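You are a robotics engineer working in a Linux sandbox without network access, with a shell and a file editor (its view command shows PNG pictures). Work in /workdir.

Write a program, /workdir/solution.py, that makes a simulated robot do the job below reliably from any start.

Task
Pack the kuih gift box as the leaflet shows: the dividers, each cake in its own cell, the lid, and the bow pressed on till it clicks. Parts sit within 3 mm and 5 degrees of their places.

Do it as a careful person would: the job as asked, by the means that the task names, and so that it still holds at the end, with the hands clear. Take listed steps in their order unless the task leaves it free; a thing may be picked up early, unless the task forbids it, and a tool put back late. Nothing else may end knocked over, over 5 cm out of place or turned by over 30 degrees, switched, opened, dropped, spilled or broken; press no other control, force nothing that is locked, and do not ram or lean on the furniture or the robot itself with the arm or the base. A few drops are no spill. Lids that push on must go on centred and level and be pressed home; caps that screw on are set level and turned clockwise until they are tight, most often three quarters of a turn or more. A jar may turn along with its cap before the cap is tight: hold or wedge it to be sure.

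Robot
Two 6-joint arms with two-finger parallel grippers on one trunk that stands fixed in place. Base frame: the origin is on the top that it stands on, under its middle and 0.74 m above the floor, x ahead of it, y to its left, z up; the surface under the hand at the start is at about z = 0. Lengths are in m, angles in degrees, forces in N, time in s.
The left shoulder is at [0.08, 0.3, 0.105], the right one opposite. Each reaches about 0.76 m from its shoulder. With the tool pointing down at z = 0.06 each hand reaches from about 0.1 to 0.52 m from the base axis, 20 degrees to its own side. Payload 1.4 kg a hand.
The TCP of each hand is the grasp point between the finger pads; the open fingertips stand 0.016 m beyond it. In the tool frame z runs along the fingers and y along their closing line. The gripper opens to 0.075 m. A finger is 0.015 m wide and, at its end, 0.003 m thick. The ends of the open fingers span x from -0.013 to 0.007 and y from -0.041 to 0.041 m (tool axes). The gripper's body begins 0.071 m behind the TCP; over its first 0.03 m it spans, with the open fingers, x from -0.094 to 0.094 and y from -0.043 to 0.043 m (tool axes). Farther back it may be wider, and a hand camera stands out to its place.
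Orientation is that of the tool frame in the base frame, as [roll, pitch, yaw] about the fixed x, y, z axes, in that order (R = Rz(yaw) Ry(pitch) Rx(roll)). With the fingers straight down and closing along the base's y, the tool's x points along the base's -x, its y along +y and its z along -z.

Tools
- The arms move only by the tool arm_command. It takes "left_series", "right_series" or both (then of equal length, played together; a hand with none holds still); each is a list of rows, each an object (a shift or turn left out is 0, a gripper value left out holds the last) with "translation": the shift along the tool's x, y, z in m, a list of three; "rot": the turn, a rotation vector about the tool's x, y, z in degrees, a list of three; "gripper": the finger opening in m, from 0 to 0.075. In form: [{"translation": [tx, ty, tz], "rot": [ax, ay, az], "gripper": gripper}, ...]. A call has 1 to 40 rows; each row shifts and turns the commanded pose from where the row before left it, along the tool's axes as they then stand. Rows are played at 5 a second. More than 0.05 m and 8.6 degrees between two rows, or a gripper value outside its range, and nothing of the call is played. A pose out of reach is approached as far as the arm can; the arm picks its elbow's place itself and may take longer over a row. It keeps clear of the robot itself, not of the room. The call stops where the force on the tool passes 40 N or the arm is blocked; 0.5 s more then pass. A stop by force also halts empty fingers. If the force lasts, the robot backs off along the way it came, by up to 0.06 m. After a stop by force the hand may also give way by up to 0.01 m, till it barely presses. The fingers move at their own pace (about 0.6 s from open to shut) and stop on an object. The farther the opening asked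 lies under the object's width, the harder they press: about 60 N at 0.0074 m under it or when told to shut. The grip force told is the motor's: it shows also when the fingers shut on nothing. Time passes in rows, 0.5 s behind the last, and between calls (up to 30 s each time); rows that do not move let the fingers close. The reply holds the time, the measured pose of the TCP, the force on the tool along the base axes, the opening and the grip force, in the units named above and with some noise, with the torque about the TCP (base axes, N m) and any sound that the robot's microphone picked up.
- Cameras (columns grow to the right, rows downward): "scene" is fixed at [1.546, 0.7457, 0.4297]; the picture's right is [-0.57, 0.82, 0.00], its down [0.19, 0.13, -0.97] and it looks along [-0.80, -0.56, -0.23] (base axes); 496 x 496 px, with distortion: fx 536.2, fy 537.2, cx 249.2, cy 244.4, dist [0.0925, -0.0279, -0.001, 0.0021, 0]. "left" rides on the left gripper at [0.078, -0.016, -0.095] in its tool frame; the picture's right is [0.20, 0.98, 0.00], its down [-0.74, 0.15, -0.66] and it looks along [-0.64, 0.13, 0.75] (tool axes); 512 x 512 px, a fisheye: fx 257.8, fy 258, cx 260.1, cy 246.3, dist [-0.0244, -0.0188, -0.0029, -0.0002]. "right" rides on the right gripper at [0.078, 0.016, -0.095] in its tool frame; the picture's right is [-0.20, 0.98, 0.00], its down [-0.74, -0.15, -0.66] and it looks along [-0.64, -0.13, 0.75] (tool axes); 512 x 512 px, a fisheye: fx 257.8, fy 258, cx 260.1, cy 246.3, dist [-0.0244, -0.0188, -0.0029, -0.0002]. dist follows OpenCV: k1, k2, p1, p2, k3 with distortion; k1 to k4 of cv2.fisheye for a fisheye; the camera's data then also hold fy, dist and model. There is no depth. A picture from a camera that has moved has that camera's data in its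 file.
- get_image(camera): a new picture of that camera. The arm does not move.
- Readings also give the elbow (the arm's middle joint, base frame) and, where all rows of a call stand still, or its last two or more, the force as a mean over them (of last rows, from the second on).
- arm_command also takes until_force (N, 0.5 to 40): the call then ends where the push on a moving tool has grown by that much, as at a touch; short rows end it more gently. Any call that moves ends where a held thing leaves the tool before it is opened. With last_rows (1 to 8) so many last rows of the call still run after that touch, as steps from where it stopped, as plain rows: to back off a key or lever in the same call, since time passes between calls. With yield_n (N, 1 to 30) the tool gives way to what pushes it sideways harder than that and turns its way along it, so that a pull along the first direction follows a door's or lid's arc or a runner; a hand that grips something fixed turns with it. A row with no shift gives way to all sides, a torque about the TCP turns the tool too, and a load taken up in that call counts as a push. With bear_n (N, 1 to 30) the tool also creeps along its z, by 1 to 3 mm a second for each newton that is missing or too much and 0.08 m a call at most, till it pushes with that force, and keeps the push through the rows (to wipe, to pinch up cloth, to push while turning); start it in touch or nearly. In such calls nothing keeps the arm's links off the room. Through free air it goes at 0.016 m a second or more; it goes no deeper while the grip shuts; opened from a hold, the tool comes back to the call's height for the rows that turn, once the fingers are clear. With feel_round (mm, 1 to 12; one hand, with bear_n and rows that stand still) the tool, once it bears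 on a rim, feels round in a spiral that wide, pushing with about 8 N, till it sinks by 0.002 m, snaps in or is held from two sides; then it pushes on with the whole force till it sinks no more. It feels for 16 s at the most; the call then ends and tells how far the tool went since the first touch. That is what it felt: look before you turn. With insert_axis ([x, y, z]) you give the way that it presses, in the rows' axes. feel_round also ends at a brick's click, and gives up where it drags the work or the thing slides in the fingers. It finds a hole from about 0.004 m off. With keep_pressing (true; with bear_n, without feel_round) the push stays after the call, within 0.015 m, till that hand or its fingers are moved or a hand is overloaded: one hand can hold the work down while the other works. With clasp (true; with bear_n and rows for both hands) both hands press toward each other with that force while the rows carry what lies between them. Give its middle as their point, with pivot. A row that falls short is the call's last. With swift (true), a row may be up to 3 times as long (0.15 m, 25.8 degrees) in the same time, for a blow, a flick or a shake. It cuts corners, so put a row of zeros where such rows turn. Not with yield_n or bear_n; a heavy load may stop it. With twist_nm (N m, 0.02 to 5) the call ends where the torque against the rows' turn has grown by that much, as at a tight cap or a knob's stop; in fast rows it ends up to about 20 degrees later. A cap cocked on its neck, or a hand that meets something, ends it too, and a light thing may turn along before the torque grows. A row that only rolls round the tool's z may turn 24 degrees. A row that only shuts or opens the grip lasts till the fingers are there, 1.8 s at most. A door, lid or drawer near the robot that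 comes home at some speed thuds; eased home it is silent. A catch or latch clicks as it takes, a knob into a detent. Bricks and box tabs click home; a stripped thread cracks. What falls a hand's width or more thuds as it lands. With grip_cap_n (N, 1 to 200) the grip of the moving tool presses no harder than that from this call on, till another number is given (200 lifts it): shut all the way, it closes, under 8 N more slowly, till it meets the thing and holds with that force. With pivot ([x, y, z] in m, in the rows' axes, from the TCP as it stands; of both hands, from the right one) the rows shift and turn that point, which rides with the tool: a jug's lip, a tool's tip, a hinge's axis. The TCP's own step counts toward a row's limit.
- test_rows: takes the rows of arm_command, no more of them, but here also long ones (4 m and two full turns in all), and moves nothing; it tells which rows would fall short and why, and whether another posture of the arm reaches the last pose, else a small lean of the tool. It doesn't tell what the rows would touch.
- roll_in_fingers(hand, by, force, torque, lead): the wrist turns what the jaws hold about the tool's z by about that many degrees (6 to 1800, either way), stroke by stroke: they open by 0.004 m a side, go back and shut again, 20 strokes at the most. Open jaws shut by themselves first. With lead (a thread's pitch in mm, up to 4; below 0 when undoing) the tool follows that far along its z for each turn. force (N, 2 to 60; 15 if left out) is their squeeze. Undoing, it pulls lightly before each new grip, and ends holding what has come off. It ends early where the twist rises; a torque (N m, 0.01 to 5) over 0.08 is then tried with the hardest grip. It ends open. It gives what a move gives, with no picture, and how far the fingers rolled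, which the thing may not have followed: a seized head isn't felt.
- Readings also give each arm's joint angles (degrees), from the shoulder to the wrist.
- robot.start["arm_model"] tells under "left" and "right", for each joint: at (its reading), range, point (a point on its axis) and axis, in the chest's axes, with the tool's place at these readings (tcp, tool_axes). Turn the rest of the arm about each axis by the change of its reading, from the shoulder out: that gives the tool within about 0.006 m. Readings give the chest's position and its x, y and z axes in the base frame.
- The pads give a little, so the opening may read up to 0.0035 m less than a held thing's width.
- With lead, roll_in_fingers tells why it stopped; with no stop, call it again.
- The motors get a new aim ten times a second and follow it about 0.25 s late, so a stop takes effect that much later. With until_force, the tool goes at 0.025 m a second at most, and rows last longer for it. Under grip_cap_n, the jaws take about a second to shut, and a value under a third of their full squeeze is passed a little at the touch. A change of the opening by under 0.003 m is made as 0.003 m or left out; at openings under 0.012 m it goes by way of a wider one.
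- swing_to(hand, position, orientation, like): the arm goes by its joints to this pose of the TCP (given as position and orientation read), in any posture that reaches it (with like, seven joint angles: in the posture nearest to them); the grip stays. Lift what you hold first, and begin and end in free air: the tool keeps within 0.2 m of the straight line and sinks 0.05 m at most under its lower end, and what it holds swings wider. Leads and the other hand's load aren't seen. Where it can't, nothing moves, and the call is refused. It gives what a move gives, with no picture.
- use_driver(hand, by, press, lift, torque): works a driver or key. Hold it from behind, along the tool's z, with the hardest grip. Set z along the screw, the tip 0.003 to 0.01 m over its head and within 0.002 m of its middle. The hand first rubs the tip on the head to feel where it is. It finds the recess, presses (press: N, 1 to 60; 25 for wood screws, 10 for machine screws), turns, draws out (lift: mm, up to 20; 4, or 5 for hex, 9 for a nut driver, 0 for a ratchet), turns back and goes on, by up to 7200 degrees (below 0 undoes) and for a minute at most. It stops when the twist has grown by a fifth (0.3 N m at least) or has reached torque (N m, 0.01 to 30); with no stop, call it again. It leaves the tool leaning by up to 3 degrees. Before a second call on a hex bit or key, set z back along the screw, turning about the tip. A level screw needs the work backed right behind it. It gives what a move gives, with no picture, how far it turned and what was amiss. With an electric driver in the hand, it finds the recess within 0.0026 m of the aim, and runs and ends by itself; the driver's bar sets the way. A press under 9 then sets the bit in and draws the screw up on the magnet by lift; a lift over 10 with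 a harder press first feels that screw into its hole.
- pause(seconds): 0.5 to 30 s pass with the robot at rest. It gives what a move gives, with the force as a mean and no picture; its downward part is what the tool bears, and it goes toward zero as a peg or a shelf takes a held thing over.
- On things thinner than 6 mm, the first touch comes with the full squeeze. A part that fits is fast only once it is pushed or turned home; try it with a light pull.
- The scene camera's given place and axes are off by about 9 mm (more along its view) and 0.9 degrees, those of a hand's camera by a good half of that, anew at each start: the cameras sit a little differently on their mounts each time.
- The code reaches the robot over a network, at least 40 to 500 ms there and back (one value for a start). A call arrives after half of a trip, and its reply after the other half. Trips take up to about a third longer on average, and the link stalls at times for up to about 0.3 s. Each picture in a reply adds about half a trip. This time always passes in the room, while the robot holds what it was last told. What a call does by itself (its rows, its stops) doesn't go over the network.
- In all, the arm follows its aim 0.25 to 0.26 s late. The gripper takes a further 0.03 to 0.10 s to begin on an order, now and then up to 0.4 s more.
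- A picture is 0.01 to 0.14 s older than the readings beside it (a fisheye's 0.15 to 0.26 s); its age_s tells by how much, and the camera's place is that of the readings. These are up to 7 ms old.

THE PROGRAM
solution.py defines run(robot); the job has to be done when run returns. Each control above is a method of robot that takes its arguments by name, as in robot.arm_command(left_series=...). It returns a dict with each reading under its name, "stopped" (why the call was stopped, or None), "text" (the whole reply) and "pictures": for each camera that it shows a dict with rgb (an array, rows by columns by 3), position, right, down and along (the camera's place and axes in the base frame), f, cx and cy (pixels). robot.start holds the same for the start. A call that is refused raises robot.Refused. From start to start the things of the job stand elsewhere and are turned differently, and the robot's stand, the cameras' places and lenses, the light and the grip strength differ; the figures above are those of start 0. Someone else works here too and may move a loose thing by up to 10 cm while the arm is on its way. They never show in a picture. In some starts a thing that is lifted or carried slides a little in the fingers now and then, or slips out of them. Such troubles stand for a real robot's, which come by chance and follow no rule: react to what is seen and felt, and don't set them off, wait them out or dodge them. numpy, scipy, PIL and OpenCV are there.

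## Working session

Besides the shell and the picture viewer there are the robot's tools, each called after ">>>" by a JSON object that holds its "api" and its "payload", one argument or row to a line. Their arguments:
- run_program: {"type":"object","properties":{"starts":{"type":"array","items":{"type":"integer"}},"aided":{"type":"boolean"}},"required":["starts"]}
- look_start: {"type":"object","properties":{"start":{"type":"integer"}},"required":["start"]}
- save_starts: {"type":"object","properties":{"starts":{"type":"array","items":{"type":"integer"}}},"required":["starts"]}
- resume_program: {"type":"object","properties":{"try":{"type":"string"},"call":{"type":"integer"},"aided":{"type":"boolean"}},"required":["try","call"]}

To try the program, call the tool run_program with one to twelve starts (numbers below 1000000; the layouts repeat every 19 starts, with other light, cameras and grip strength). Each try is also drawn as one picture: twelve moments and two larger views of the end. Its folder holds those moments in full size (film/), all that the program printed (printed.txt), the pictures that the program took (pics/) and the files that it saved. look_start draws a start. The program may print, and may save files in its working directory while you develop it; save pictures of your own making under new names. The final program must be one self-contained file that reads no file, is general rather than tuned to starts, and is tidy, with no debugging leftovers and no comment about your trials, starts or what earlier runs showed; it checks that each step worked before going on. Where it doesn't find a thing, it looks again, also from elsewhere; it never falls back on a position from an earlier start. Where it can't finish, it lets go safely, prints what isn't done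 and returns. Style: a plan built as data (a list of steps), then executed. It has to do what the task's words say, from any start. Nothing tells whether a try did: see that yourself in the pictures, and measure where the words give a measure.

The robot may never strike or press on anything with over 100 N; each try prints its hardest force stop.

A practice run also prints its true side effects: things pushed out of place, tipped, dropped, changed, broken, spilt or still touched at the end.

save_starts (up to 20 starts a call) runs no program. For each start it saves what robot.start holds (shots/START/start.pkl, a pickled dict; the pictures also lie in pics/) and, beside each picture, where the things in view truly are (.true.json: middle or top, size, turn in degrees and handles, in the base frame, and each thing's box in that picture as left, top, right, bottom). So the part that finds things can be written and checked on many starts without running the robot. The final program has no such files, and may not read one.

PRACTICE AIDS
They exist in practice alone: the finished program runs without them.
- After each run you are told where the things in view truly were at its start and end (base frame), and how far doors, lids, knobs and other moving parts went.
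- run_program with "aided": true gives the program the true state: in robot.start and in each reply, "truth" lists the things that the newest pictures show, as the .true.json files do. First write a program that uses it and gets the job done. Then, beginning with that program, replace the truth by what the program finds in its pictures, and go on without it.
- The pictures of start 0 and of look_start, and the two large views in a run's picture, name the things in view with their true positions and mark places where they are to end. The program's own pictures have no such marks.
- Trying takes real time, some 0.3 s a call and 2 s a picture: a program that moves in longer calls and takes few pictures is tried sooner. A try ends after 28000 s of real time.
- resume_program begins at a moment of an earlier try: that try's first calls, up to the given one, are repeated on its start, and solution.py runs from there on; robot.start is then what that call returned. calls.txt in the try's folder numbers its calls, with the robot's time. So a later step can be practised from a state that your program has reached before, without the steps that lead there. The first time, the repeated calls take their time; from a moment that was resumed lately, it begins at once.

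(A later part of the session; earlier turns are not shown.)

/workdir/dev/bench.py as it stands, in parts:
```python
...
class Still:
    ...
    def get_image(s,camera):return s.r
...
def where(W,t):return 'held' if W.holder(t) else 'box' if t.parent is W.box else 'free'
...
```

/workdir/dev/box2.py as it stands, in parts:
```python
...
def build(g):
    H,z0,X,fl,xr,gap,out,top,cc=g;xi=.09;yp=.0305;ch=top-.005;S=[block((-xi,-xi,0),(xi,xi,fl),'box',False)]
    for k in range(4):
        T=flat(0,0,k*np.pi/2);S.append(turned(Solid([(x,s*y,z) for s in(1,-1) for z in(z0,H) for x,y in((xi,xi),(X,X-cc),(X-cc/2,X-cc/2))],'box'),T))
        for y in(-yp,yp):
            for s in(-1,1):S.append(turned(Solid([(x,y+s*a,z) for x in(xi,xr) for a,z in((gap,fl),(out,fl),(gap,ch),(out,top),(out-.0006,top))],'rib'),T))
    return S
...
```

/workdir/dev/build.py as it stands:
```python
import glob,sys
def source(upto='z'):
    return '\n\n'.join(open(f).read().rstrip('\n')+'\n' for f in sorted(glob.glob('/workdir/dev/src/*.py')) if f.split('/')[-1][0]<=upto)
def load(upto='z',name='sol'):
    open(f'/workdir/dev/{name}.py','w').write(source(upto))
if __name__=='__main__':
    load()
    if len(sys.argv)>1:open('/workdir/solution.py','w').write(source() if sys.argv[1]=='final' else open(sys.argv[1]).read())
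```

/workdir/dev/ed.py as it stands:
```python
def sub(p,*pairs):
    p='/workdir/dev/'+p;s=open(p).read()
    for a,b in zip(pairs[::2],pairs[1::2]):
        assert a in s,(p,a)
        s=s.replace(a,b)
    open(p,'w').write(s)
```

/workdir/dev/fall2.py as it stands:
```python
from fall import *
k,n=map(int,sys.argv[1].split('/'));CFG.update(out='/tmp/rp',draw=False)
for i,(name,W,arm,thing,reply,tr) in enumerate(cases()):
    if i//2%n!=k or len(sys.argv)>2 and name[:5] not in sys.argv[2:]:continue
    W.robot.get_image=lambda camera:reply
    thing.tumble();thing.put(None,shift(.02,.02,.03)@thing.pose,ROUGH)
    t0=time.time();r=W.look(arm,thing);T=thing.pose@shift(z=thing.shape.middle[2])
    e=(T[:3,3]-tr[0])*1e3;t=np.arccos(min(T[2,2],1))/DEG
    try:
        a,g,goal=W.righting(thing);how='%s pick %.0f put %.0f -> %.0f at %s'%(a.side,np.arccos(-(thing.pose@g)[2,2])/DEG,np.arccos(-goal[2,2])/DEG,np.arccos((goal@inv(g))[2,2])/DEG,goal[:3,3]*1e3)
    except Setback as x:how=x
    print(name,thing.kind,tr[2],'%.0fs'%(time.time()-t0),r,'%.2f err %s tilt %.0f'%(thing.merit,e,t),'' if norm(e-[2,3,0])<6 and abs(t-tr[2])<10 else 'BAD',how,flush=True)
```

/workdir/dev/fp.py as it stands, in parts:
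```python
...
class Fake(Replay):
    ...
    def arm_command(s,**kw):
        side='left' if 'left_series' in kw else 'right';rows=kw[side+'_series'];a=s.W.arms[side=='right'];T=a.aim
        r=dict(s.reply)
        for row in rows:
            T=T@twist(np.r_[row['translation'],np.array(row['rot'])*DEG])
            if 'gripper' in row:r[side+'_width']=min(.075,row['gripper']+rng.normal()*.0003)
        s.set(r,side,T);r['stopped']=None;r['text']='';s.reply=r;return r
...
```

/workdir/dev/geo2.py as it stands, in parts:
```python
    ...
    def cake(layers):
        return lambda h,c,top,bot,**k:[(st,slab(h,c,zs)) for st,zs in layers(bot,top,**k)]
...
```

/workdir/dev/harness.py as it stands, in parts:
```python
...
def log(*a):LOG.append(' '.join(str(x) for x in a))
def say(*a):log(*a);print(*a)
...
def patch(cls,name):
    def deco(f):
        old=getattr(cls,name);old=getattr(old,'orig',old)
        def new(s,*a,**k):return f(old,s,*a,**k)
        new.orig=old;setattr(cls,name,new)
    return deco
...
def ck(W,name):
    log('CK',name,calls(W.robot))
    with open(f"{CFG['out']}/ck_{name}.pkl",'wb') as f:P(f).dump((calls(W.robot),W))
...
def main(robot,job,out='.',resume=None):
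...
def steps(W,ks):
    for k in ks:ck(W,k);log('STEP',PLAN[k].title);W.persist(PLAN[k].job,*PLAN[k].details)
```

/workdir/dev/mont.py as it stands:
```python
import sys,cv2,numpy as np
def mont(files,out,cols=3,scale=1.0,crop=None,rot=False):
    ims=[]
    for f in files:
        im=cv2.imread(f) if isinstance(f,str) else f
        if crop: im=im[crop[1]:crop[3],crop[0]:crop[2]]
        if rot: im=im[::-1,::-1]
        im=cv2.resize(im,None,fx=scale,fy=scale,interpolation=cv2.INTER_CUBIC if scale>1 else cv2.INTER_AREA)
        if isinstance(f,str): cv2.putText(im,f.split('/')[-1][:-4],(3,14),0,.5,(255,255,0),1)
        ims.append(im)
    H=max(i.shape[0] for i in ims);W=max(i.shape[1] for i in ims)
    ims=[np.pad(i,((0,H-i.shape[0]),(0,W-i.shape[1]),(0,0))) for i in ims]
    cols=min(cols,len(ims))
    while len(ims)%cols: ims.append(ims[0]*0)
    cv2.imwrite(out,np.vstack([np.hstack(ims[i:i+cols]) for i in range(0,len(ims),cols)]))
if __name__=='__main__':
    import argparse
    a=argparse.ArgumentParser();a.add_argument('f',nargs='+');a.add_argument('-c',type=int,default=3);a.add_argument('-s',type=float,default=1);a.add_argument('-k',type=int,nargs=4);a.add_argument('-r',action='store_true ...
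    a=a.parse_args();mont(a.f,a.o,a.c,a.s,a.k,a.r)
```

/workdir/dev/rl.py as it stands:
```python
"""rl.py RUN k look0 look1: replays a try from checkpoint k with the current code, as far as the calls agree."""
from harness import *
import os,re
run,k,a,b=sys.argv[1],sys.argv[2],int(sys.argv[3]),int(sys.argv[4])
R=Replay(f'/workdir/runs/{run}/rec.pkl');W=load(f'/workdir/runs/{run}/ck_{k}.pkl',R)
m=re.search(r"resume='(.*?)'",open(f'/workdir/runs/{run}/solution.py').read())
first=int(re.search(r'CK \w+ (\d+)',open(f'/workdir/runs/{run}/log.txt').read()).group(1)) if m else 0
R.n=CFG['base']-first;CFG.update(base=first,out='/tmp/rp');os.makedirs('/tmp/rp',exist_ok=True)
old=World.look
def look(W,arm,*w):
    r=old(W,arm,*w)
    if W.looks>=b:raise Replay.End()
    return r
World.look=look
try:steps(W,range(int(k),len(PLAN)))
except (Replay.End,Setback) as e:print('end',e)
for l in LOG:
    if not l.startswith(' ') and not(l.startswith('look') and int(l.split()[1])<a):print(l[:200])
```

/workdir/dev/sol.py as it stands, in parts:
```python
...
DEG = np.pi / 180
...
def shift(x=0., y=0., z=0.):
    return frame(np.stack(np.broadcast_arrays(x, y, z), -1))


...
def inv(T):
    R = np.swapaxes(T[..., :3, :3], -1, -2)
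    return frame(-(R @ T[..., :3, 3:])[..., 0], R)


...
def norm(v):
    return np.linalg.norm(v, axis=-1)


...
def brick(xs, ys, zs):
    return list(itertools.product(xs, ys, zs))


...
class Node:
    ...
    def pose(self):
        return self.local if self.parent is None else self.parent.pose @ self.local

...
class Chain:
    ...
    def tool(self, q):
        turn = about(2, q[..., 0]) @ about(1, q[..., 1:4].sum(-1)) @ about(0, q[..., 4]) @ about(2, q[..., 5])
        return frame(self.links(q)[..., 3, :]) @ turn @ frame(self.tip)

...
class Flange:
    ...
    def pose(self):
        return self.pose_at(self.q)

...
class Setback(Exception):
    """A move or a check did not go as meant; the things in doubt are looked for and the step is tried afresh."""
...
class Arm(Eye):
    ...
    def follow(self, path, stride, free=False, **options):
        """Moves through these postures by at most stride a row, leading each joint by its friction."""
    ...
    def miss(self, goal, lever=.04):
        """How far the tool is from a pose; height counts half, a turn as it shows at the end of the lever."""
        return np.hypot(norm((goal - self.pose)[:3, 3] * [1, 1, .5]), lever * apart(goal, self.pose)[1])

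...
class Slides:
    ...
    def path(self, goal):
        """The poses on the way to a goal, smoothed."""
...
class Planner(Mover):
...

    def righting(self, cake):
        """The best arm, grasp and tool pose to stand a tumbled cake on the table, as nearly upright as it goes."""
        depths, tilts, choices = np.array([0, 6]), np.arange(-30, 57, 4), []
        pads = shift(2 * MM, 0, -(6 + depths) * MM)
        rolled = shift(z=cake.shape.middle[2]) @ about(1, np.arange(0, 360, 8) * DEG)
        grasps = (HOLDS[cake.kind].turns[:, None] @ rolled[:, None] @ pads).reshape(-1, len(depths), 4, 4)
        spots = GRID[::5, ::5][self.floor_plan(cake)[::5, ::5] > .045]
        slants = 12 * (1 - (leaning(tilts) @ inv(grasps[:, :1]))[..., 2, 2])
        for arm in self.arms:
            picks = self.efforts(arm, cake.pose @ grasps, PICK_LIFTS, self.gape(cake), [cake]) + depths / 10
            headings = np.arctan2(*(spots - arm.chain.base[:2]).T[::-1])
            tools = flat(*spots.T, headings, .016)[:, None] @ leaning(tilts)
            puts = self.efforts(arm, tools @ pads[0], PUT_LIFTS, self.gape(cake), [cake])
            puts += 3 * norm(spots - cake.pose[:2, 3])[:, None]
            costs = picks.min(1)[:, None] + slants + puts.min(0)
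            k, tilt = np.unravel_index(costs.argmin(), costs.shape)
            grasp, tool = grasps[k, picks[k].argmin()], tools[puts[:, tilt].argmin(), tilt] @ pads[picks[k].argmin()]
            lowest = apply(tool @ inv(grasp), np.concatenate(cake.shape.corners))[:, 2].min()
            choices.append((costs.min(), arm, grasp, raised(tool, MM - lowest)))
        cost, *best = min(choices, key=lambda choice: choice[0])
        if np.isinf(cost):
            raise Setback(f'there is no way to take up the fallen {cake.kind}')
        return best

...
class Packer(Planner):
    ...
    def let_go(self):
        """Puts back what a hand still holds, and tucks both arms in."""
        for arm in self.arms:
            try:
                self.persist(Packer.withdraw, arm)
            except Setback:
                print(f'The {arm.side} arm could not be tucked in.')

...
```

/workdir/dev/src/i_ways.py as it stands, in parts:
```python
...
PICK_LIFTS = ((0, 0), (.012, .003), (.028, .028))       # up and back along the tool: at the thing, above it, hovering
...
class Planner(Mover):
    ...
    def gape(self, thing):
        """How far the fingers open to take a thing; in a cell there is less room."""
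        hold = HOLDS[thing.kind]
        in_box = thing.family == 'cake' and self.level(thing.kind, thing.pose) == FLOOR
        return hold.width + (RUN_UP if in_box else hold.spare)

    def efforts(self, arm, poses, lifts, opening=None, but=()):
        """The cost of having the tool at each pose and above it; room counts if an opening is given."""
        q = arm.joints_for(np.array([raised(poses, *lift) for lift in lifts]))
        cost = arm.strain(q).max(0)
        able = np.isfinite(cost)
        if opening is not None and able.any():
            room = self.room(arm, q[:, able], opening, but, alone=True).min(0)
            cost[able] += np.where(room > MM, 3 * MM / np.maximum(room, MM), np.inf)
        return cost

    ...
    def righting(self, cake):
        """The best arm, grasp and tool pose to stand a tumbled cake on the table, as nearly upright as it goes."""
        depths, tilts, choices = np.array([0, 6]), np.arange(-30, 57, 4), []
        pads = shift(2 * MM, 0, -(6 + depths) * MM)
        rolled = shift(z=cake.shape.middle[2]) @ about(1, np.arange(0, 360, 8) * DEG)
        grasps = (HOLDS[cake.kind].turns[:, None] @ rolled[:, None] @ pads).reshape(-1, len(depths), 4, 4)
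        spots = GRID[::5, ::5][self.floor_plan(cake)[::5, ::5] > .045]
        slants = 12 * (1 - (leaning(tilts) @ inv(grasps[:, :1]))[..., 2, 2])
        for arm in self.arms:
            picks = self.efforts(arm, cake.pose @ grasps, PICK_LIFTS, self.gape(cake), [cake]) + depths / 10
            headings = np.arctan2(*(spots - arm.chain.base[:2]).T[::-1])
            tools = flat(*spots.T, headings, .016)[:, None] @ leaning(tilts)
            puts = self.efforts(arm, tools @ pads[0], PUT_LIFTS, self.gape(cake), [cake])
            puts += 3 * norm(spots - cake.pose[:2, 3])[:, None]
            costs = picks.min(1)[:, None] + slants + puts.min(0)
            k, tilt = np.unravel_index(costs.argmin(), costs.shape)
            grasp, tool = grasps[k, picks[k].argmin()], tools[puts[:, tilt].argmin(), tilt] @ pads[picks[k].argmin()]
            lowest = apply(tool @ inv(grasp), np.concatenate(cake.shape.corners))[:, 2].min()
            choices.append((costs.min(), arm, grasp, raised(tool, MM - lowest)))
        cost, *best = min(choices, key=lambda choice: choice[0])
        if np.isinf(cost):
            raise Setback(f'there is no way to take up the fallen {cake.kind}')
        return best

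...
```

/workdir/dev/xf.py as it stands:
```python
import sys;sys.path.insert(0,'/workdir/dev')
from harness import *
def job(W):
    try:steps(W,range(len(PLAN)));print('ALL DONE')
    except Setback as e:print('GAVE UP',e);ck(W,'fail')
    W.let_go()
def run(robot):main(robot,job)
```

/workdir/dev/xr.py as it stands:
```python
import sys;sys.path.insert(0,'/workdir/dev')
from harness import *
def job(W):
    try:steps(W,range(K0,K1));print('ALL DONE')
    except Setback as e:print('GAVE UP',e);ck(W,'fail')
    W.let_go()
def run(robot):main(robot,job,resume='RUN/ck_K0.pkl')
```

```bash
cd /workdir/dev; python3 - <<'E'
from ed import sub
sub('src/i_ways.py',
'''    def efforts(self, arm, poses, lifts, opening=None, but=()):''',
'''    def efforts(self, arm, poses, lifts, opening=None, but=(), least=MM):''',
'''            cost[able] += np.where(room > MM, 3 * MM / np.maximum(room, MM), np.inf)
''',
'''            cost[able] += np.where(room > least, 3 * MM / np.maximum(room - least + MM, MM), np.inf)
''',
'''        depths, tilts, choices = np.array([0, 6]), np.arange(-30, 57, 4), []
        pads = shift(2 * MM, 0, -(6 + depths) * MM)
''',
'''        aside, depths = np.array(brick((0, -2, 2), (0, 5, 10), [0])).T[:2]
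        pads, tilts, choices = shift(2 * MM, aside * MM, -(6 + depths) * MM), np.arange(-30, 57, 4), []
''',
'''            picks = self.efforts(arm, cake.pose @ grasps, PICK_LIFTS, self.gape(cake), [cake]) + depths / 10
''',
'''            picks = self.efforts(arm, cake.pose @ grasps, PICK_LIFTS, self.gape(cake), [cake], -2 * MM)
            picks += depths / 10 + abs(aside) / 5
''')
E
grep -n "def brick" -A4 src/*.py; python3 build.py; cat fall.py; (timeout 560 python3 fall2.py 0/2 > /tmp/f0.txt 2>&1 & timeout 560 python3 fall2.py 1/2 > /tmp/f1.txt 2>&1; wait); cat /tmp/f0.txt /tmp/f1.txt | cut -c1-170
```

```text
src/a_geometry.py:191:def brick(xs, ys, zs):
src/a_geometry.py-192-    return list(itertools.product(xs, ys, zs))
src/a_geometry.py-193-
src/a_geometry.py-194-
src/a_geometry.py-195-def lathe(profile, sides=16):
from harness import *
import glob
T084={0:([.383,.043,.022],96,90),1:([.464,.064,.022],78,123),2:([.317,.067,.024],-132,16),5:([.394,.099,.022],63,90),6:([.516,.101,.022],-81,90)}
def cases():
    for run in ('084_start118','086_start124','087_start122'):
        for f in sorted(glob.glob(f'/workdir/runs/{run}/d?_?.pkl')):
            n,j=int(f[-7]),int(f[-5])
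            if run[:3]=='084' and (n not in T084 or j==2):continue
            d=pickle.load(open(f,'rb'))
            tr=T084[n] if run[:3]=='084' else (d[3]['centre'],d[3]['yaw'],d[3]['tilt'])
            class R:start=d[2]
            W=load(f.replace('/d%d'%n,'/ck_d%d'%n),R);arm=W.arms[d[0]=='right'];thing=W.things[d[1]]
            yield f'{run[:3]}_{n}_{j}',W,arm,thing,d[2],tr
MID=shift(z=.014)
ATT=[(tilt,about(2,a)@about(0,tilt*DEG)) for tilt,count in ((0,1),(30,6),(60,10),(90,12),(120,10),(150,6),(180,1)) for a in np.arange(count)*2*np.pi/count]
def search(W,arm,thing):
    others=W.found(thing);shape=TUMBLED[thing.kind];free=W.unexplained(arm,thing,others)
    places=W.places(1);places=places[norm(places-thing.pose[:2,3])<.12];out=[]
    for tint in {TINT_OF[STUFF[s]][0] for s in shape.stuff}-{'crust','pale'*(thing.kind[0]!='g')}:
        look=0,[(tint,True,ring(5,24,4)),(tint,False,ring(33,20))]
        for pose,score in arm.view.spot(look,arm.camera.pose,free,places,3):
            for tilt,att in ATT:
                for spin in np.arange(0,thing.period-.01,30*DEG):
                    R=att@about(2,spin);guess=shift(*pose[:2,3],.024)@R@inv(MID)
                    W.probe.put(None,guess,adjoint(MID)*spread(7,7,7,11,11,11))
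                    m=W.judge(arm,W.probe,shape,others,SNUG)
                    out.append((m.merit,m.fit,m.area,m.length,score,guess@twist(m.offset)@MID))
    return out
if __name__=='__main__':
    k,n=map(int,sys.argv[1].split('/'));res={};pair=[]
    for i,(name,W,arm,thing,reply,tr) in enumerate(cases()):
        if i//2%n!=k:continue
        arm.take(reply['pictures'][arm.side],True);W.looks+=1;W.mask_robot(arm)
        for t in W.found(thing):W.track(arm,t,False)
        t0=time.time();out=search(W,arm,thing);pair.append((name,W,arm,out))
        if len(pair)==2:
            for (nm,_,_,o),(_,W2,arm2,_) in (pair,pair[::-1]):
                o=sorted(o,key=lambda o:-(o[1]-1.5)*o[2]**.5)[:40];th=W2.things[W.things.index(thing)];rows=[]
                for h in o:
                    guess=h[5]@inv(MID);W2.probe.put(None,guess,adjoint(MID)*spread(2,2,4,4,4,4))
                    m=W2.judge(arm2,W2.probe,TUMBLED[th.kind],W2.found(th),SNUG);fit=guess@twist(m.offset)
                    balls=carry(fit,SHAPES[th.kind].balls)
                    gap=min([balls[:,2].min()]+[t.bulk.gap(t.pose,balls) for t in W2.found(th)])
                    rows.append((h,(m.merit,m.fit,m.area,m.length,gap,fit@MID)))
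                res[nm]=(thing.kind,tr,rows)
            pair=[]
        b=max(out,key=lambda o:(o[1]-1.5)*o[2]**.5) if out else None
        print(name,thing.kind,tr[2],len(out),'%.0fs'%(time.time()-t0),b and '%.2f %.2f a%d l%d s%.2f err %s tilt %.0f'%(*b[:5],(b[5][:3,3]-tr[0])*1e3,np.arccos(b[5][2,2])/DEG),flush=True)
    pickle.dump(res,open(f'/tmp/fall{k}.pkl','wb'))
084_0_0 blue cake 90 9s True 0.90 err [-0.6  2.1  0.1] tilt 90  left pick 30 put 30 -> 30 at [196.5 239.2  36. ]
084_0_1 blue cake 90 14s True 0.94 err [-0.5  2.3  0.3] tilt 90  left pick 38 put 30 -> 22 at [194.3 240.2  30.5]
084_2_0 green cake 16 31s True 0.91 err [ 0.2  1.3 -1.1] tilt 16  left pick 13 put 6 -> 2 at [367.5 210.7  21.3]
084_2_1 green cake 16 35s True 0.95 err [1.1 0.1 0.9] tilt 25  left pick 29 put 6 -> 2 at [367.5 210.7  21.3]
084_6_0 yellow cake 90 19s True 0.87 err [-1.6  2.   0.4] tilt 90  left pick 38 put 30 -> 22 at [190.3 237.7  26.2]
084_6_1 yellow cake 90 19s True 0.86 err [-1.5  2.2  0.3] tilt 90  left pick 46 put 30 -> 14 at [190.3 237.7  24.7]
086_1_0 blue cake 0 18s True 0.89 err [3.2 1.5 2.4] tilt 2  right pick 18 put 18 -> 2 at [277.5 -62.8  20.6]
086_1_1 blue cake 0 14s True 0.90 err [2.2 2.5 2. ] tilt 1  right pick 20 put 18 -> 2 at [277.5 -62.8  20.6]
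086_3_0 green cake 90 36s True 0.89 err [3.9 3.3 0. ] tilt 90  left pick 38 put 46 -> 6 at [420.7 270.8  22.8]
086_3_1 green cake 90 38s True 0.90 err [ 4.2  3.3 -0. ] tilt 90  left pick 54 put 30 -> 6 at [191.2 269.7  22.8]
086_6_0 pink cake 90 11s True 0.88 err [ 5.1  2.4 -0.2] tilt 90  left pick 18 put 50 -> 58 at [570.4 241.1  27.5]
086_6_1 pink cake 90 19s True 0.85 err [5.  2.7 0.1] tilt 90  left pick 18 put 50 -> 58 at [570.4 241.1  27.5]
087_0_0 red cake 0 5s True 0.94 err [ 1.7  3.6 -5.1] tilt 1  left pick 11 put 14 -> 2 at [190.6 209.6  25.9]
087_0_1 red cake 0 5s True 0.94 err [ 1.4  4.  -4.3] tilt 1  left pick 12 put 14 -> 2 at [190.6 209.6  25.9]
087_2_0 green cake 90 23s True 0.93 err [2.  4.9 0.2] tilt 90  left pick 54 put 26 -> 10 at [192.2 422.1  28.3]
087_2_1 green cake 90 28s True 0.89 err [1.8 4.9 0.1] tilt 90  left pick 46 put 30 -> 14 at [159.3 422.3  24.7]
087_4_0 pink cake 61 9s True 0.84 err [ 4.1 -1.6 -8.9] tilt 162 BAD left pick 50 put 50 -> 82 at [447.7 125.6  27.5]
087_4_1 pink cake 61 16s True 0.87 err [ 1.4  3.9 -1.4] tilt 61  left pick 46 put 18 -> 2 at [426.7  91.9  20.6]
084_1_0 red cake 123 6s True 0.79 err [-0.1  0.9 -0.6] tilt 125  left pick 23 put 50 -> 74 at [476.3 210.8  29.7]
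084_1_1 red cake 123 6s True 0.74 err [-1.   2.  -0.4] tilt 127  left pick 17 put 50 -> 66 at [483.8 209.2  24.2]
084_5_0 pink cake 90 17s True 0.88 err [0.  2.6 0. ] tilt 90  left pick 54 put 26 -> 10 at [190.8 239.7  23.8]
084_5_1 pink cake 90 17s True 0.89 err [-0.3  2.8  0.1] tilt 90  right pick 38 put 30 -> 22 at [ 160.9 -175.8   30.5]
086_0_0 pink cake 13 10s True 0.85 err [12.4 -3.6 -5.8] tilt 159 BAD right pick 51 put 30 -> 78 at [ 163.5 -144.8   34.4]
086_0_1 pink cake 13 10s True 0.86 err [4.6 3.6 0.1] tilt 14  left pick 22 put 34 -> 2 at [365.  270.5  19.4]
086_2_0 red cake 180 5s True 0.86 err [3.4 3.  2.4] tilt 176  right pick 45 put 50 -> 82 at [450.8 -33.8  25.4]
086_2_1 red cake 180 5s True 0.83 err [0.8 3.5 5. ] tilt 176  left pick 37 put 50 -> 90 at [484.1 270.4  20.8]
086_5_0 blue cake 0 8s True 0.84 err [ 5.7  3.1 -1.6] tilt 3  right pick 41 put 46 -> 2 at [425.4 -33.4  18.3]
086_5_1 blue cake 0 19s True 0.91 err [3.8 3.4 1.4] tilt 1  right pick 45 put 46 -> 2 at [425.4 -33.4  18.3]
086_7_0 yellow cake 90 19s True 0.93 err [ 3.5  2.8 -0. ] tilt 90  right pick 46 put 30 -> 14 at [ 190.9 -179.1   24.7]
086_7_1 yellow cake 90 17s True 0.88 err [ 3.7  2.4 -0.1] tilt 90  right pick 46 put 30 -> 14 at [ 190.9 -179.1   24.7]
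087_1_0 green cake 0 33s True 0.88 err [ 1.5  3.8 -0.4] tilt 0  left pick 28 put 26 -> 2 at [426.1  92.2  20.1]
087_1_1 green cake 0 36s True 0.89 err [ 1.4  3.4 -0.4] tilt 0  left pick 20 put 18 -> 2 at [426.7  91.9  20.6]
087_3_0 blue cake 90 12s True 0.95 err [ 1.   3.8 -0.1] tilt 90  left pick 38 put 46 -> 6 at [454.8 122.3  19.3]
087_3_1 blue cake 90 8s True 0.94 err [ 1.1  3.8 -0.2] tilt 90  left pick 38 put 46 -> 6 at [454.8 122.3  19.3]
087_5_0 yellow cake 87 18s True 0.95 err [ 4.6  4.7 -4.5] tilt 84  there is no way to take up the fallen yellow cake
087_5_1 yellow cake 87 17s True 0.94 err [ 2.7  3.9 -2.7] tilt 85  there is no way to take up the fallen yellow cake
```

```bash
cd /workdir/dev; cat > xdrop2.py <<'E'
import sys;sys.path.insert(0,'/workdir/dev')
from harness import *
DONE=set();rng=np.random.default_rng(SEED)
@patch(Mover,'go')
def _(f,W,arm,goal,grip=None):
    t=arm.held
    if t is None or t.family!='cake' or t.tumbled or t in DONE:return f(W,arm,goal,grip)
    DONE.add(t)
    if rng.random()>PROB:return f(W,arm,goal,grip)
    route=W.route(arm,goal);R=W.robot
    for q in route[:-1]:arm.follow([q],.025,free=True)
    def cmd(**kw):
        rows=kw[arm.side+'_series'];i=int(rng.uniform(.1,.9)*len(rows));rows[i]['gripper']=.04
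        kw[arm.side+'_series']=rows[:i+3]
        del R.arm_command;r=R.arm_command(**kw);r['stopped']='forced drop';return r
    R.arm_command=cmd
    arm.follow([route[-1]],.025,free=True)
    tr=[x for x in R.get_image(camera=arm.side)['truth']+R.get_image(camera='scene')['truth'] if 'cake' in x['name'] and x['name'].split()[0]==t.kind.split()[0]]
    x=min(tr,key=lambda x:norm(arm.pose[:2,3]-x['centre'][:2]))
    say('DROP',t.kind,x['tilt'],'box',(inv(W.box.pose)@np.r_[x['centre'],1])[:3]*1e3,'tray',(inv(W.tray.pose)@np.r_[x['centre'],1])[:2]*1e3)
    raise Setback('forced drop')
@patch(Packer,'righting')
def _(f,W,cake):
    a,g,goal=r=f(W,cake);log('RIGHT',cake.kind,'tilt %.0f %s pick %.0f put %.0f -> %.0f at %s'%(np.arccos(cake.pose[2,2])/DEG,a.side,np.arccos(-(cake.pose@g)[2,2])/DEG,np.arccos(-goal[2,2])/DEG,np.arccos((goal@inv(g))[2,2])/DEG,goal[:3,3]*1e3));return r
def job(W):
    try:steps(W,range(K0,K1));print('ALL DONE')
    except Setback as e:print('GAVE UP',e);ck(W,'fail')
    W.let_go()
def run(robot):main(robot,job,resume=RESUME)
E
cat > dr2.sh <<'E'
#!/bin/bash
# dr2.sh RUN|- k0 k1 seed prob
cd /workdir/dev; r="'$1/ck_$2.pkl'"; [ $1 = - ] && r=None
sed "s#RESUME#$r#; s/K0/$2/g; s/K1/$3/; s/SEED/$4/; s/PROB/$5/" xdrop2.py > /tmp/xr.py; python3 build.py /tmp/xr.py; [ $1 = - ] || grep "CK $2 " ../runs/$1/log.txt
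E
chmod +x dr2.sh; python3 build.py xf.py; ls ../runs | tail -8; python3 rl.py 088_start128 10 0 0 2>&1 | tail -3
```

```text
086_start124
087_start122
088_start120
088_start128
088_start129
088_start130
088_start131
088_start132
STEP put in the yellow cake of picture 4
WAY yellow cake left 1.8 tilt 20 at [ 3.9 -0.  21.5]
look 62 left yc:83,79/178/3057/98  
```

>>> {"api": "run_program", "payload": {
  "starts": [130,116,117],
  "aided": true
}}

```text
start 130: the program ran to its end; ended at 899 s after 476 calls; force stops 0; side effects: none; picture: runs/089_start130/film.png
truly, at the start (base frame, m): gift box middle [0.477, -0.059, 0.019], turned -121.0 degrees; yellow divider middle [0.169, -0.052, 0.017], turned -41.0 degrees; yellow divider middle [0.19, -0.028, 0.017], turned -41.0 degrees; white divider middle [0.211, -0.004, 0.017], turned -41.0 degrees; white divider middle [0.232, 0.02, 0.017], turned -41.0 degrees; yellow tapioca cake middle [0.541, -0.412, 0.018], turned -32.0 degrees; pink layer cake middle [0.452, -0.44, 0.018], turned -25.0 degrees; blue rice cake middle [0.599, -0.443, 0.018], turned -29.0 degrees; green rice cake middle [0.482, -0.382, 0.018], turned -22.0 degrees; red bean cake middle [0.569, -0.501, 0.017], turned -26.0 degrees; green rice cake middle [0.512, -0.323, 0.018], turned -30.0 degrees; blue rice cake middle [0.63, -0.384, 0.018], turned -23.0 degrees; pink layer cake middle [0.51, -0.471, 0.018], turned -27.0 degrees; yellow tapioca cake middle [0.571, -0.354, 0.018], turned -31.0 degrees; clear lid middle [0.326, 0.158, 0.016], turned 117.0 degrees; ribbon bow middle [0.328, -0.223, 0.018], turned -134.0 degrees
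truly, at the end (base frame, m): gift box middle [0.478, -0.059, 0.019], turned -120.0 degrees; yellow divider middle [0.463, -0.085, 0.017], turned 150.0 degrees; yellow divider middle [0.494, -0.032, 0.017], turned 150.0 degrees; white divider middle [0.452, -0.043, 0.017], turned -120.0 degrees; white divider middle [0.504, -0.074, 0.017], turned -121.0 degrees; yellow tapioca cake middle [0.394, -0.08, 0.02], turned 60.0 degrees; pink layer cake middle [0.447, -0.111, 0.02], turned 60.0 degrees; blue rice cake middle [0.499, -0.141, 0.02], turned 60.0 degrees; green rice cake middle [0.425, -0.027, 0.02], turned -30.0 degrees; red bean cake middle [0.477, -0.059, 0.019], turned 49.0 degrees; green rice cake middle [0.53, -0.088, 0.02], turned -30.0 degrees; blue rice cake middle [0.455, 0.025, 0.02], turned 60.0 degrees; pink layer cake middle [0.508, -0.005, 0.02], turned 60.0 degrees; yellow tapioca cake middle [0.561, -0.036, 0.02], turned 60.0 degrees; clear lid middle [0.479, -0.058, 0.042], turned 60.0 degrees; ribbon bow middle [0.479, -0.058, 0.061], turned -125.0 degrees
RESURVEY [np.float64(0.79), np.float64(0.86)] [-3.   0.4 -0.7] [ 1.2  0.9 -1.3]
Setback: the hand was stopped
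ALL DONE
SCORE 15 parts, worst bc 1.9 mm, wd 1 deg | 0.5 1.0 0.9 0.5 1.5 0.7 1.0 1.3 1.9 1.0 1.5 1.7 1.0 1.4 1.4
real 1020s cpu 121s looks 141 calls 475

start 116: the program ran to its end; ended at 871 s after 469 calls; force stops 0; side effects: none; picture: runs/089_start116/film.png
truly, at the start (base frame, m): gift box middle [0.315, -0.266, 0.019], turned -40.0 degrees; yellow divider middle [0.115, -0.179, 0.017], turned -11.0 degrees; yellow divider middle [0.121, -0.148, 0.017], turned -11.0 degrees; white divider middle [0.127, -0.117, 0.017], turned -11.0 degrees; white divider middle [0.133, -0.085, 0.017], turned -11.0 degrees; yellow tapioca cake middle [0.552, -0.418, 0.018], turned -82.0 degrees; pink layer cake middle [0.473, -0.369, 0.018], turned -75.0 degrees; blue rice cake middle [0.567, -0.482, 0.018], turned -79.0 degrees; green rice cake middle [0.537, -0.354, 0.018], turned -72.0 degrees; red bean cake middle [0.503, -0.497, 0.017], turned -76.0 degrees; green rice cake middle [0.601, -0.339, 0.018], turned -80.0 degrees; blue rice cake middle [0.632, -0.467, 0.018], turned -73.0 degrees; pink layer cake middle [0.488, -0.433, 0.018], turned -77.0 degrees; yellow tapioca cake middle [0.617, -0.403, 0.018], turned -81.0 degrees; clear lid middle [0.317, 0.087, 0.016], turned 71.0 degrees; ribbon bow middle [0.456, -0.083, 0.018], turned 63.0 degrees
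truly, at the end (base frame, m): gift box middle [0.316, -0.265, 0.019], turned -39.0 degrees; yellow divider middle [0.336, -0.242, 0.017], turned -39.0 degrees; yellow divider middle [0.297, -0.289, 0.017], turned -39.0 degrees; white divider middle [0.293, -0.246, 0.017], turned 51.0 degrees; white divider middle [0.34, -0.285, 0.017], turned -129.0 degrees; yellow tapioca cake middle [0.23, -0.274, 0.02], turned -40.0 degrees; pink layer cake middle [0.354, -0.218, 0.02], turned -40.0 degrees; blue rice cake middle [0.324, -0.351, 0.02], turned -129.0 degrees; green rice cake middle [0.268, -0.227, 0.02], turned -129.0 degrees; red bean cake middle [0.315, -0.265, 0.019], turned 42.0 degrees; green rice cake middle [0.362, -0.303, 0.02], turned -130.0 degrees; blue rice cake middle [0.308, -0.181, 0.02], turned -130.0 degrees; pink layer cake middle [0.276, -0.313, 0.02], turned 50.0 degrees; yellow tapioca cake middle [0.402, -0.256, 0.02], turned -39.0 degrees; clear lid middle [0.317, -0.265, 0.042], turned 50.0 degrees; ribbon bow middle [0.317, -0.265, 0.061], turned 42.0 degrees
RESURVEY [np.float64(0.76), np.float64(0.84)] [-1.2  1.2  3.1] [ 0.3 -0.6 -0.5]
RESURVEY [np.float64(0.75), np.float64(0.86)] [-1.4  1.3  3.1] [ 0.4 -0.6 -0.5]
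Setback: the pink cake is not where it was
Setback: the pink cake is not seen
Setback: the hand was stopped
Setback: the pink cake is not where it was
ALL DONE
SCORE 15 parts, worst bc 2.1 mm, yc 1 deg | 1.1 0.4 0.7 0.9 0.2 0.2 0.6 1.7 1.0 2.1 0.7 1.5 1.0 1.0 1.0
real 1027s cpu 161s looks 150 calls 468

start 117: the program ran to its end; ended at 1106 s after 558 calls; force stops 0; side effects: none; picture: runs/089_start117/film.png
truly, at the start (base frame, m): gift box middle [0.501, 0.19, 0.019], turned 25.0 degrees; yellow divider middle [0.781, 0.166, 0.017], turned 157.0 degrees; yellow divider middle [0.769, 0.137, 0.017], turned 157.0 degrees; white divider middle [0.756, 0.108, 0.017], turned 157.0 degrees; white divider middle [0.744, 0.078, 0.017], turned 157.0 degrees; yellow tapioca cake middle [0.206, -0.059, 0.018], turned 162.0 degrees; pink layer cake middle [0.285, -0.009, 0.018], turned 169.0 degrees; blue rice cake middle [0.142, -0.045, 0.018], turned 165.0 degrees; green rice cake middle [0.271, -0.074, 0.018], turned 172.0 degrees; red bean cake middle [0.156, 0.02, 0.017], turned 168.0 degrees; green rice cake middle [0.256, -0.138, 0.018], turned 164.0 degrees; blue rice cake middle [0.127, -0.109, 0.018], turned 171.0 degrees; pink layer cake middle [0.221, 0.005, 0.018], turned 167.0 degrees; yellow tapioca cake middle [0.192, -0.123, 0.018], turned 163.0 degrees; clear lid middle [0.763, -0.149, 0.016], turned 166.0 degrees; ribbon bow middle [0.555, -0.15, 0.018], turned 71.0 degrees
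truly, at the end (base frame, m): gift box middle [0.282, 0.159, 0.019], turned 70.0 degrees; yellow divider middle [0.254, 0.169, 0.017], turned -110.0 degrees; yellow divider middle [0.311, 0.149, 0.017], turned -110.0 degrees; white divider middle [0.272, 0.13, 0.017], turned 160.0 degrees; white divider middle [0.293, 0.187, 0.017], turned 160.0 degrees; yellow tapioca cake middle [0.319, 0.082, 0.02], turned -110.0 degrees; pink layer cake middle [0.225, 0.18, 0.02], turned 160.0 degrees; blue rice cake middle [0.36, 0.196, 0.02], turned -110.0 degrees; green rice cake middle [0.262, 0.102, 0.02], turned 160.0 degrees; red bean cake middle [0.282, 0.159, 0.019], turned 85.0 degrees; green rice cake middle [0.301, 0.216, 0.02], turned 160.0 degrees; blue rice cake middle [0.204, 0.122, 0.02], turned -109.0 degrees; pink layer cake middle [0.34, 0.139, 0.02], turned -110.0 degrees; yellow tapioca cake middle [0.245, 0.237, 0.02], turned 160.0 degrees; clear lid middle [0.281, 0.16, 0.042], turned -110.0 degrees; ribbon bow middle [0.281, 0.16, 0.061], turned 116.0 degrees
Setback: the bow is caught on its way down
Setback: the bow is caught on its way down
ALL DONE
SCORE 15 parts, worst gc 1.9 mm, bc 1 deg | 0.8 0.5 0.5 0.9 1.3 0.6 0.3 1.1 0.6 0.6 0.9 1.9 0.0 1.4 1.4
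real 1261s cpu 169s looks 162 calls 557
```

```bash
cd /workdir/dev; cat lg.sh; W=170 ./lg.sh 089_start130 SETBACK 4; echo; W=170 ./lg.sh 089_start116 SETBACK 4; echo;  W=170 ./lg.sh 089_start117 SETBACK 6
```

```text
#!/bin/bash
# lg.sh RUN from-pattern n : compact log
sed 's/ miss.*//; s/stopped in row \([0-9]*\) ([a-z ]*): the held thing left the tool.*/LEFT@\1/; s/; the commanded pose.*//; s/lag \[[^]]*\] //; s/  */ /g; s/\[ /[/g' ../runs/$1/log.txt | grep -A${3:-30} -m1 -- "$2" | cut -c1-${W:-150}
SETBACK the hand was stopped
 228 t444 r 4 p [596.7 -439.2 68.9] F [0.3 0. 0.2] w23.1 g0.1 
 229 t446 r 9 p [586. -434.4 123.8] F [-2. 0.5 -0.6] w23.1 g0.1 
 230 t448 r 4 p [562.4 -444.4 106.7] F [5.8 -1. 1.5] w23.1 g0.1 
look 79 right bc:98,95/324/2341/106 

SETBACK the pink cake is not where it was
WAY pink cake right 1.2 tilt 12 at [-0. -3.2 21.1]
 178 t334 r 17 p [488.3 -429.4 81.4] F [-3.9 1.4 -1.5] w50.2 g0.1 
look 67 right pc:45,66/194/2985/81 
 180 t337 r 7 p [491.2 -434.4 40.9] F [-3.2 1.4 -0.4] w50.2 g0.2 

SETBACK the bow is caught on its way down
 483 t955 r 4 p [280.9 156.7 82.9] F [0.8 1.7 1.4] w44.3 g7.5 
 484 t958 r 8 p [280.1 156.4 130.8] F [-1.3 -2.2 -2.8] w44.3 g7.6 
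 485 t960 r 7 p [280.2 103.2 118.1] F [1.5 3.4 0.7] w44.3 g7.8 
look 144 right lid:72,93/1441/3016/117 inhand [9.6 0.1 27. 174.9 -0. -42.5]
 487 t966 r 20 p [529. -159.7 80.7] F [-3.8 -0.9 -1. ] w44.3 g6.2 
 488 t970 r 16 p [541.3 -155. 28.7] F [-0.9 -0.4 1.2] w44.3 g6.8 
```

```bash
cd /workdir/dev; cat > lb.sh <<'E'
#!/bin/bash
# lb.sh RUN pattern before after : compact log round every match
sed 's/ miss.*//; s/stopped in row \([0-9]*\) ([a-z ]*): the held thing left the tool.*/LEFT@\1/; s/; the commanded pose.*//; s/lag \[[^]]*\] //; s/  */ /g; s/\[ /[/g' ../runs/$1/log.txt | grep -B${3:-4} -A${4:-0} -- "$2" | cut -c1-${W:-150}
E
chmod +x lb.sh; ./lb.sh 089_start130 SETBACK 2; echo;  ./lb.sh 089_start116 SETBACK 6 6; echo; ./lb.sh 089_start117 SETBACK 22
```

```text
 226 t439 r 5 p [597.8 -440.3 23.4] F [-0.8 0.1 -0.2] w30.0 g2.2 
 227 t442 r 7 p [596.7 -439.2 68.8] F [0.1 0.5 0. ] w23.1 g0.1 LEFT@7
SETBACK the hand was stopped

SITS yellow cake True [-0.4 -0. -0.2] 0.0 -0.1
CK 11 175
STEP put in the pink cake of picture 4
WAY pink cake right 1.1 tilt 12 at [3.2 -0. 21.1]
 176 t329 r 11 p [466.8 -373.5 79.9] F [-5.6 1.2 -1.8] w50.2 g0.0 
look 66 right pc:57,76/180/2659/100 
SETBACK the pink cake is not where it was
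WAY pink cake right 1.2 tilt 12 at [-0. -3.2 21.1]
 178 t334 r 17 p [488.3 -429.4 81.4] F [-3.9 1.4 -1.5] w50.2 g0.1 
look 67 right pc:45,66/194/2985/81 
 180 t337 r 7 p [491.2 -434.4 40.9] F [-3.2 1.4 -0.4] w50.2 g0.2 
look 68 right pc:54,91/230/4371/17 MISSED pc 
SETBACK the pink cake is not seen
 182 t341 r 8 p [491.8 -435. 90.5] F [-3.8 1.4 -1.5] w50.2 g0.0 
 183 t344 r 12 p [475.7 -454. 109.3] F [2.4 -0.9 -0.1] w50.2 g0.2 
look 69 right pc:66,100/198/2804/107 
WAY pink cake right 1.2 tilt 20 at [-0. -3.9 21.5]
 185 t348 r 11 p [487.8 -425.3 79.7] F [-2. -0.2 -0.9] w50.2 g0.2 
look 70 right pc:60,87/192/3018/67 
 187 t350 r 7 p [491. -432.3 41.4] F [0.7 0.4 1.4] w50.2 g0.1 
look 71 right pc:68,92/214/4007/60 
 189 t353 r 4 p [490.7 -434.4 26.5] F [-0.2 0.4 1.1] w50.2 g0.1 
 190 t355 r 2 p [489.8 -434.3 24. ] F [2.1 -0.1 0.6] w39.2 g0.1 
 191 t357 r 5 p [489.9 -434.3 24. ] F [0.5 0.1 0.5] w29.5 g1.4 
 192 t360 r 8 p [489.4 -434. 71.6] F [-0.6 0. 0.6] w22.9 g0.0 LEFT@8
SETBACK the hand was stopped
 193 t361 r 4 p [489.4 -434. 71.7] F [-0.5 0.1 -0.1] w22.9 g0.0 
 194 t364 r 13 p [462.3 -450.6 105.9] F [2.3 -0.2 0.4] w22.9 g0.2 
look 72 right pc:82,89/680/2798/95 
 196 t374 r 7 p [478.9 -456.9 110.1] F [-6.2 3. -2.8] w22.9 g0.0 
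look 73 right pc:70,92/771/2537/115 
 198 t382 r 4 p [486.8 -454.4 114.8] F [0.2 -0.3 -0.6] w22.9 g0.0 
look 74 right pc:70,88/717/2271/134 
 200 t393 r 9 p [472.3 -440.2 72.2] F [2.4 -0.2 0.1] w50.8 g0.1 
look 75 right pc:49,70/785/3284/90 
SETBACK the pink cake is not where it was
 202 t403 r 10 p [489.1 -460.5 107.5] F [-0.7 0.1 -0.4] w50.8 g0.0 
look 76 right pc:52,78/765/2754/126 
 204 t412 r 8 p [439.2 -444.1 115.4] F [2.3 -0.9 1.5] w50.8 g0.1 
look 77 right pc:35,86/441/1870/100 
 206 t422 r 9 p [463.6 -440.2 112.3] F [-6.5 1.3 -2.6] w50.8 g0.0 
look 78 right pc:64,83/590/2629/105 

 461 t918 r 4 p [543.2 -152.8 31. ] F [0.1 0. 1.5] w61.8 g0.0 
 462 t920 r 3 p [541.4 -153.1 27.5] F [3.5 0.6 0.3] w61.8 g0.2 
 463 t921 r 3 p [541.3 -153.7 29.1] F [-0.5 -0.2 -1.2] w61.8 g0.0 
 464 t922 r 3 p [541. -155.2 29.3] F [1.9 1.2 -0.3] w61.8 g0.0 
 465 t924 r 3 p [541.1 -155.7 28. ] F [1.4 0.3 0.8] w61.8 g0.0 
 466 t925 r 2 p [540.9 -156. 28.1] F [-2.6 -0.7 -0.6] w51.8 g0.0 
 467 t927 r 5 p [541.1 -155.9 28.5] F [-0. -0. 0.2] w35.4 g3.9 
 468 t930 r 8 p [541.2 -156.2 78.7] F [-3.5 -0.4 -1.6] w35.1 g3.3 
look 140 right bow:81,97/176/3636/102 inhand [9.6 0. 27.2 174.8 -0. -43.1]
 470 t936 r 22 p [280.2 156. 121.7] F [-1.1 -2.8 -1.6] w35.1 g3.9 
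look 141 right bow:71,91/174/3644/84 lid:64,94/1493/3874/121 inhand [9.5 0. 27.3 -174.9 0. 42.7]
 472 t940 r 5 p [279.2 156. 96.7] F [3.9 8.2 1.3] w44.3 g7.2 
look 142 right bow:74,84/208/4799/85 lid:80,95/1525/4070/118 inhand [9.5 0. 27.2 -174.9 0. 42.6]
 474 t943 r 3 p [279.9 156.3 93.9] F [-0.3 -0.4 0.7] w44.3 g7.3 
 475 t944 r 3 p [281.2 156.1 92.5] F [1.9 4.2 1.1] w44.3 g7.0 
 476 t945 r 3 p [280.6 154.5 91.9] F [-1.3 -2.4 -1.5] w44.3 g7.6 
 477 t946 r 3 p [280.4 155.3 91.8] F [0.1 0.4 -0.1] w44.3 g7.6 
look 143 right bow:71,86/214/4824/86 lid:83,95/1530/4462/120 inhand [9.6 0. 27. -174.9 0. 42.5]
 479 t949 r 3 p [280.5 156.2 89.8] F [-1.7 -3.1 -0.9] w44.3 g7.3 
 480 t951 r 3 p [280.5 156.2 89.9] F [0.7 1.6 -0.1] w44.3 g7.6 
 481 t952 r 3 p [280.6 155.6 88.2] F [1.4 2.9 1.2] w44.3 g7.9 
 482 t954 r 5 p [280.9 156.8 83.2] F [2. 2.8 3.3] w44.3 g7.1 
SETBACK the bow is caught on its way down
--
 491 t976 r 8 p [509. -171.5 104.3] F [4.4 1.2 1. ] w53.2 g0.1 
look 145 right bow:93,93/186/2414/110 
WAY bow right 0.8 tilt 28 at [4.6 -0. 28.6]
 493 t979 r 8 p [529.6 -158.3 80.5] F [-1.7 -0.4 -0.8] w62.1 g0.0 
look 146 right bow:92,93/172/3247/106 
 495 t982 r 7 p [539.6 -155.3 43.8] F [6.7 2.3 1.5] w62.1 g0.0 
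look 147 right bow:89,99/264/4612/93 
 497 t985 r 4 p [540.4 -155. 29.5] F [0.3 -0.3 1.2] w62.1 g0.1 
 498 t986 r 3 p [540.7 -155.7 29.4] F [-3. -0.5 -0.1] w62.1 g0.1 
 499 t987 r 2 p [541.2 -155.3 29.4] F [0.4 0.4 0.4] w52.1 g0.2 
 500 t990 r 5 p [541.8 -155.1 28.9] F [0.8 0.3 0.5] w33.5 g5.3 
 501 t993 r 8 p [542. -154.3 76.4] F [0.3 0.5 -1.3] w33.5 g4.4 
look 148 right bow:82,98/172/3494/93 inhand [10.5 0. 27. 174.6 -0. -43.6]
 503 t999 r 22 p [281.3 154.8 119.3] F [1. 1.4 0.7] w33.5 g5.3 
look 149 right bow:83,92/168/3520/80 lid:67,96/1516/4054/122 inhand [10.5 0. 26.9 174.7 -0. -43.4]
 505 t1003 r 5 p [282.2 154.3 96. ] F [4.7 9.5 2.8] w43.7 g8.3 
look 150 right bow:63,82/210/4711/83 lid:82,94/1525/3872/120 inhand [10.6 0. 26.8 174.7 -0. -43.3]
 507 t1006 r 3 p [280.5 156.7 94.4] F [-1. -3. 0.3] w44.3 g7.4 
 508 t1007 r 3 p [280.8 157. 91.6] F [-1.6 -3.5 -1.1] w44.3 g7.4 
look 151 right bow:69,87/212/4822/84 lid:79,94/1500/4238/121 inhand [10.6 0.1 26.7 174.7 -0. -43.3]
 510 t1010 r 3 p [280.9 156.6 89.7] F [1.5 3.7 1.8] w44.3 g7.9 
 511 t1011 r 5 p [280.5 157. 84.8] F [1.3 1.2 2.6] w44.3 g7.4 
SETBACK the bow is caught on its way down
```

```bash
cd /workdir/dev; python3 mont.py ../runs/089_start116/L0{66,67,68,72,75,77}.jpg -c 3 -s 1; ./lb.sh 089_start116 'look 78' 0 40 | cut -c1-120
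```

```text
look 78 right pc:64,83/590/2629/105 
WAY pink cake right 1.8 tilt 35 at [0. 5.1 21.5]
 208 t431 r 9 p [487.2 -416.6 76.3] F [-2.8 -0.5 0.3] w50.8 g0.0 
look 79 right pc:83,91/174/2670/96 
 210 t434 r 7 p [490.4 -430. 40.3] F [0.1 0.2 1.1] w50.8 g0.1 
look 80 right pc:81,89/176/2955/100 
 212 t436 r 4 p [489.6 -432.4 26.6] F [0.6 0.3 1.4] w50.8 g0.1 
 213 t438 r 2 p [489.6 -432.9 26.2] F [0.8 0.7 0.8] w38.9 g0.0 
 214 t440 r 5 p [489.7 -433.4 25.5] F [2.1 0.2 1.3] w32.0 g0.6 
 215 t441 r 2 p [489.7 -433.4 25.5] F [1.9 0.5 1.2] w32.0 g0.3 
 216 t443 r 8 p [488.1 -433.3 73. ] F [-0.8 0.3 -1.9] w32.0 g0.8 
look 81 right pc:86,86/152/3937/82 inhand [9. -0. 20.2 -107.3 -107.2 33.8]
 218 t450 r 24 p [275.9 -321.2 79. ] F [2.3 -0.7 0.9] w32.0 g1.0 
look 82 right pc:98,94/156/3926/104 box:68,91/1770/31260/123 inhand [9. -0. 20.2 -107.3 -107.3 33.8]
 220 t452 r 2 p [276. -321.2 68. ] F [0.6 1. 1.9] w32.0 g0.4 
look 83 right pc:92,93/154/3919/101 box:65,89/1695/32997/122 MISSED tin inhand [9. -0.1 20.2 -107.3 -107.3 33.8]
 222 t455 r 7 p [275.4 -322.1 30.6] F [0.6 -0.1 0.1] w32.0 g0.8 
 223 t456 r 3 p [275.8 -321.7 27.9] F [-0.3 -1.1 1.2] w32.0 g0.7 
 224 t458 r 2 p [275.5 -321.4 27.6] F [1.1 -1.5 1. ] w40.0 g0.0 
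 225 t460 r 8 p [274.8 -320.5 77.9] F [-0.5 0.3 -0.7] w40.0 g0.0 
look 84 right pc:96,91/174/1674/176 box:70,89/2165/34556/123 MISSED tin 
SITS pink cake True [-0.3 0.9 -0.1] 0.0 0.1
CK 12 226
STEP put in the blue cake of picture 4
WAY blue cake right 1.9 tilt 28 at [4.6 -0. 21.6]
 227 t465 r 13 p [553.2 -487.8 79.2] F [-5.2 2.6 -1.6] w50.0 g0.0 
look 85 right bc:90,96/342/3167/108 MISSED tin 
 229 t468 r 7 p [567.1 -490.3 43. ] F [-0.6 0.3 0.5] w50.0 g0.1 
look 86 right bc:97,97/348/4559/111 MISSED tin 
 231 t470 r 4 p [566.9 -488.4 27.1] F [2.5 -1.7 1. ] w50.0 g0.0 
 232 t471 r 2 p [566.9 -488.4 27. ] F [0.6 -0.6 0.9] w39.1 g0.1 
 233 t474 r 5 p [567.7 -488.3 26.7] F [-2.9 1.1 0.3] w29.3 g1.8 
 234 t476 r 8 p [567.3 -487.4 74.2] F [-2.8 1.9 -1. ] w29.3 g1.3 
look 87 right bc:98,96/212/3657/113 MISSED tin inhand [6.9 -0. 21.5 -174.5 0. 43.9]
 236 t481 r 16 p [322.8 -354.4 78.7] F [2.7 -0.7 0.3] w29.3 g1.1 
look 88 right bc:89,95/252/3640/113 box:73,90/2610/31104/127 MISSED tin inhand [6.9 -0. 21.5 -174.5 0. 44. ]
 238 t483 r 2 p [322.2 -354.8 68.2] F [0.2 -0.5 1.8] w29.3 g2.1 
look 89 right bc:81,96/256/3651/114 box:70,92/2745/35950/125 MISSED tin inhand [6.9 -0. 21.5 -174.5 0. 44.1]
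 240 t486 r 7 p [324.2 -354.2 30.8] F [0.9 -1.1 0.8] w29.3 g0.3 
 241 t488 r 3 p [323.5 -353.7 28.2] F [-0.1 -0.4 1.7] w29.5 g2.6 
 242 t489 r 3 p [323. -353.6 28.6] F [1.6 -0.1 -0.5] w29.3 g2.0 
```

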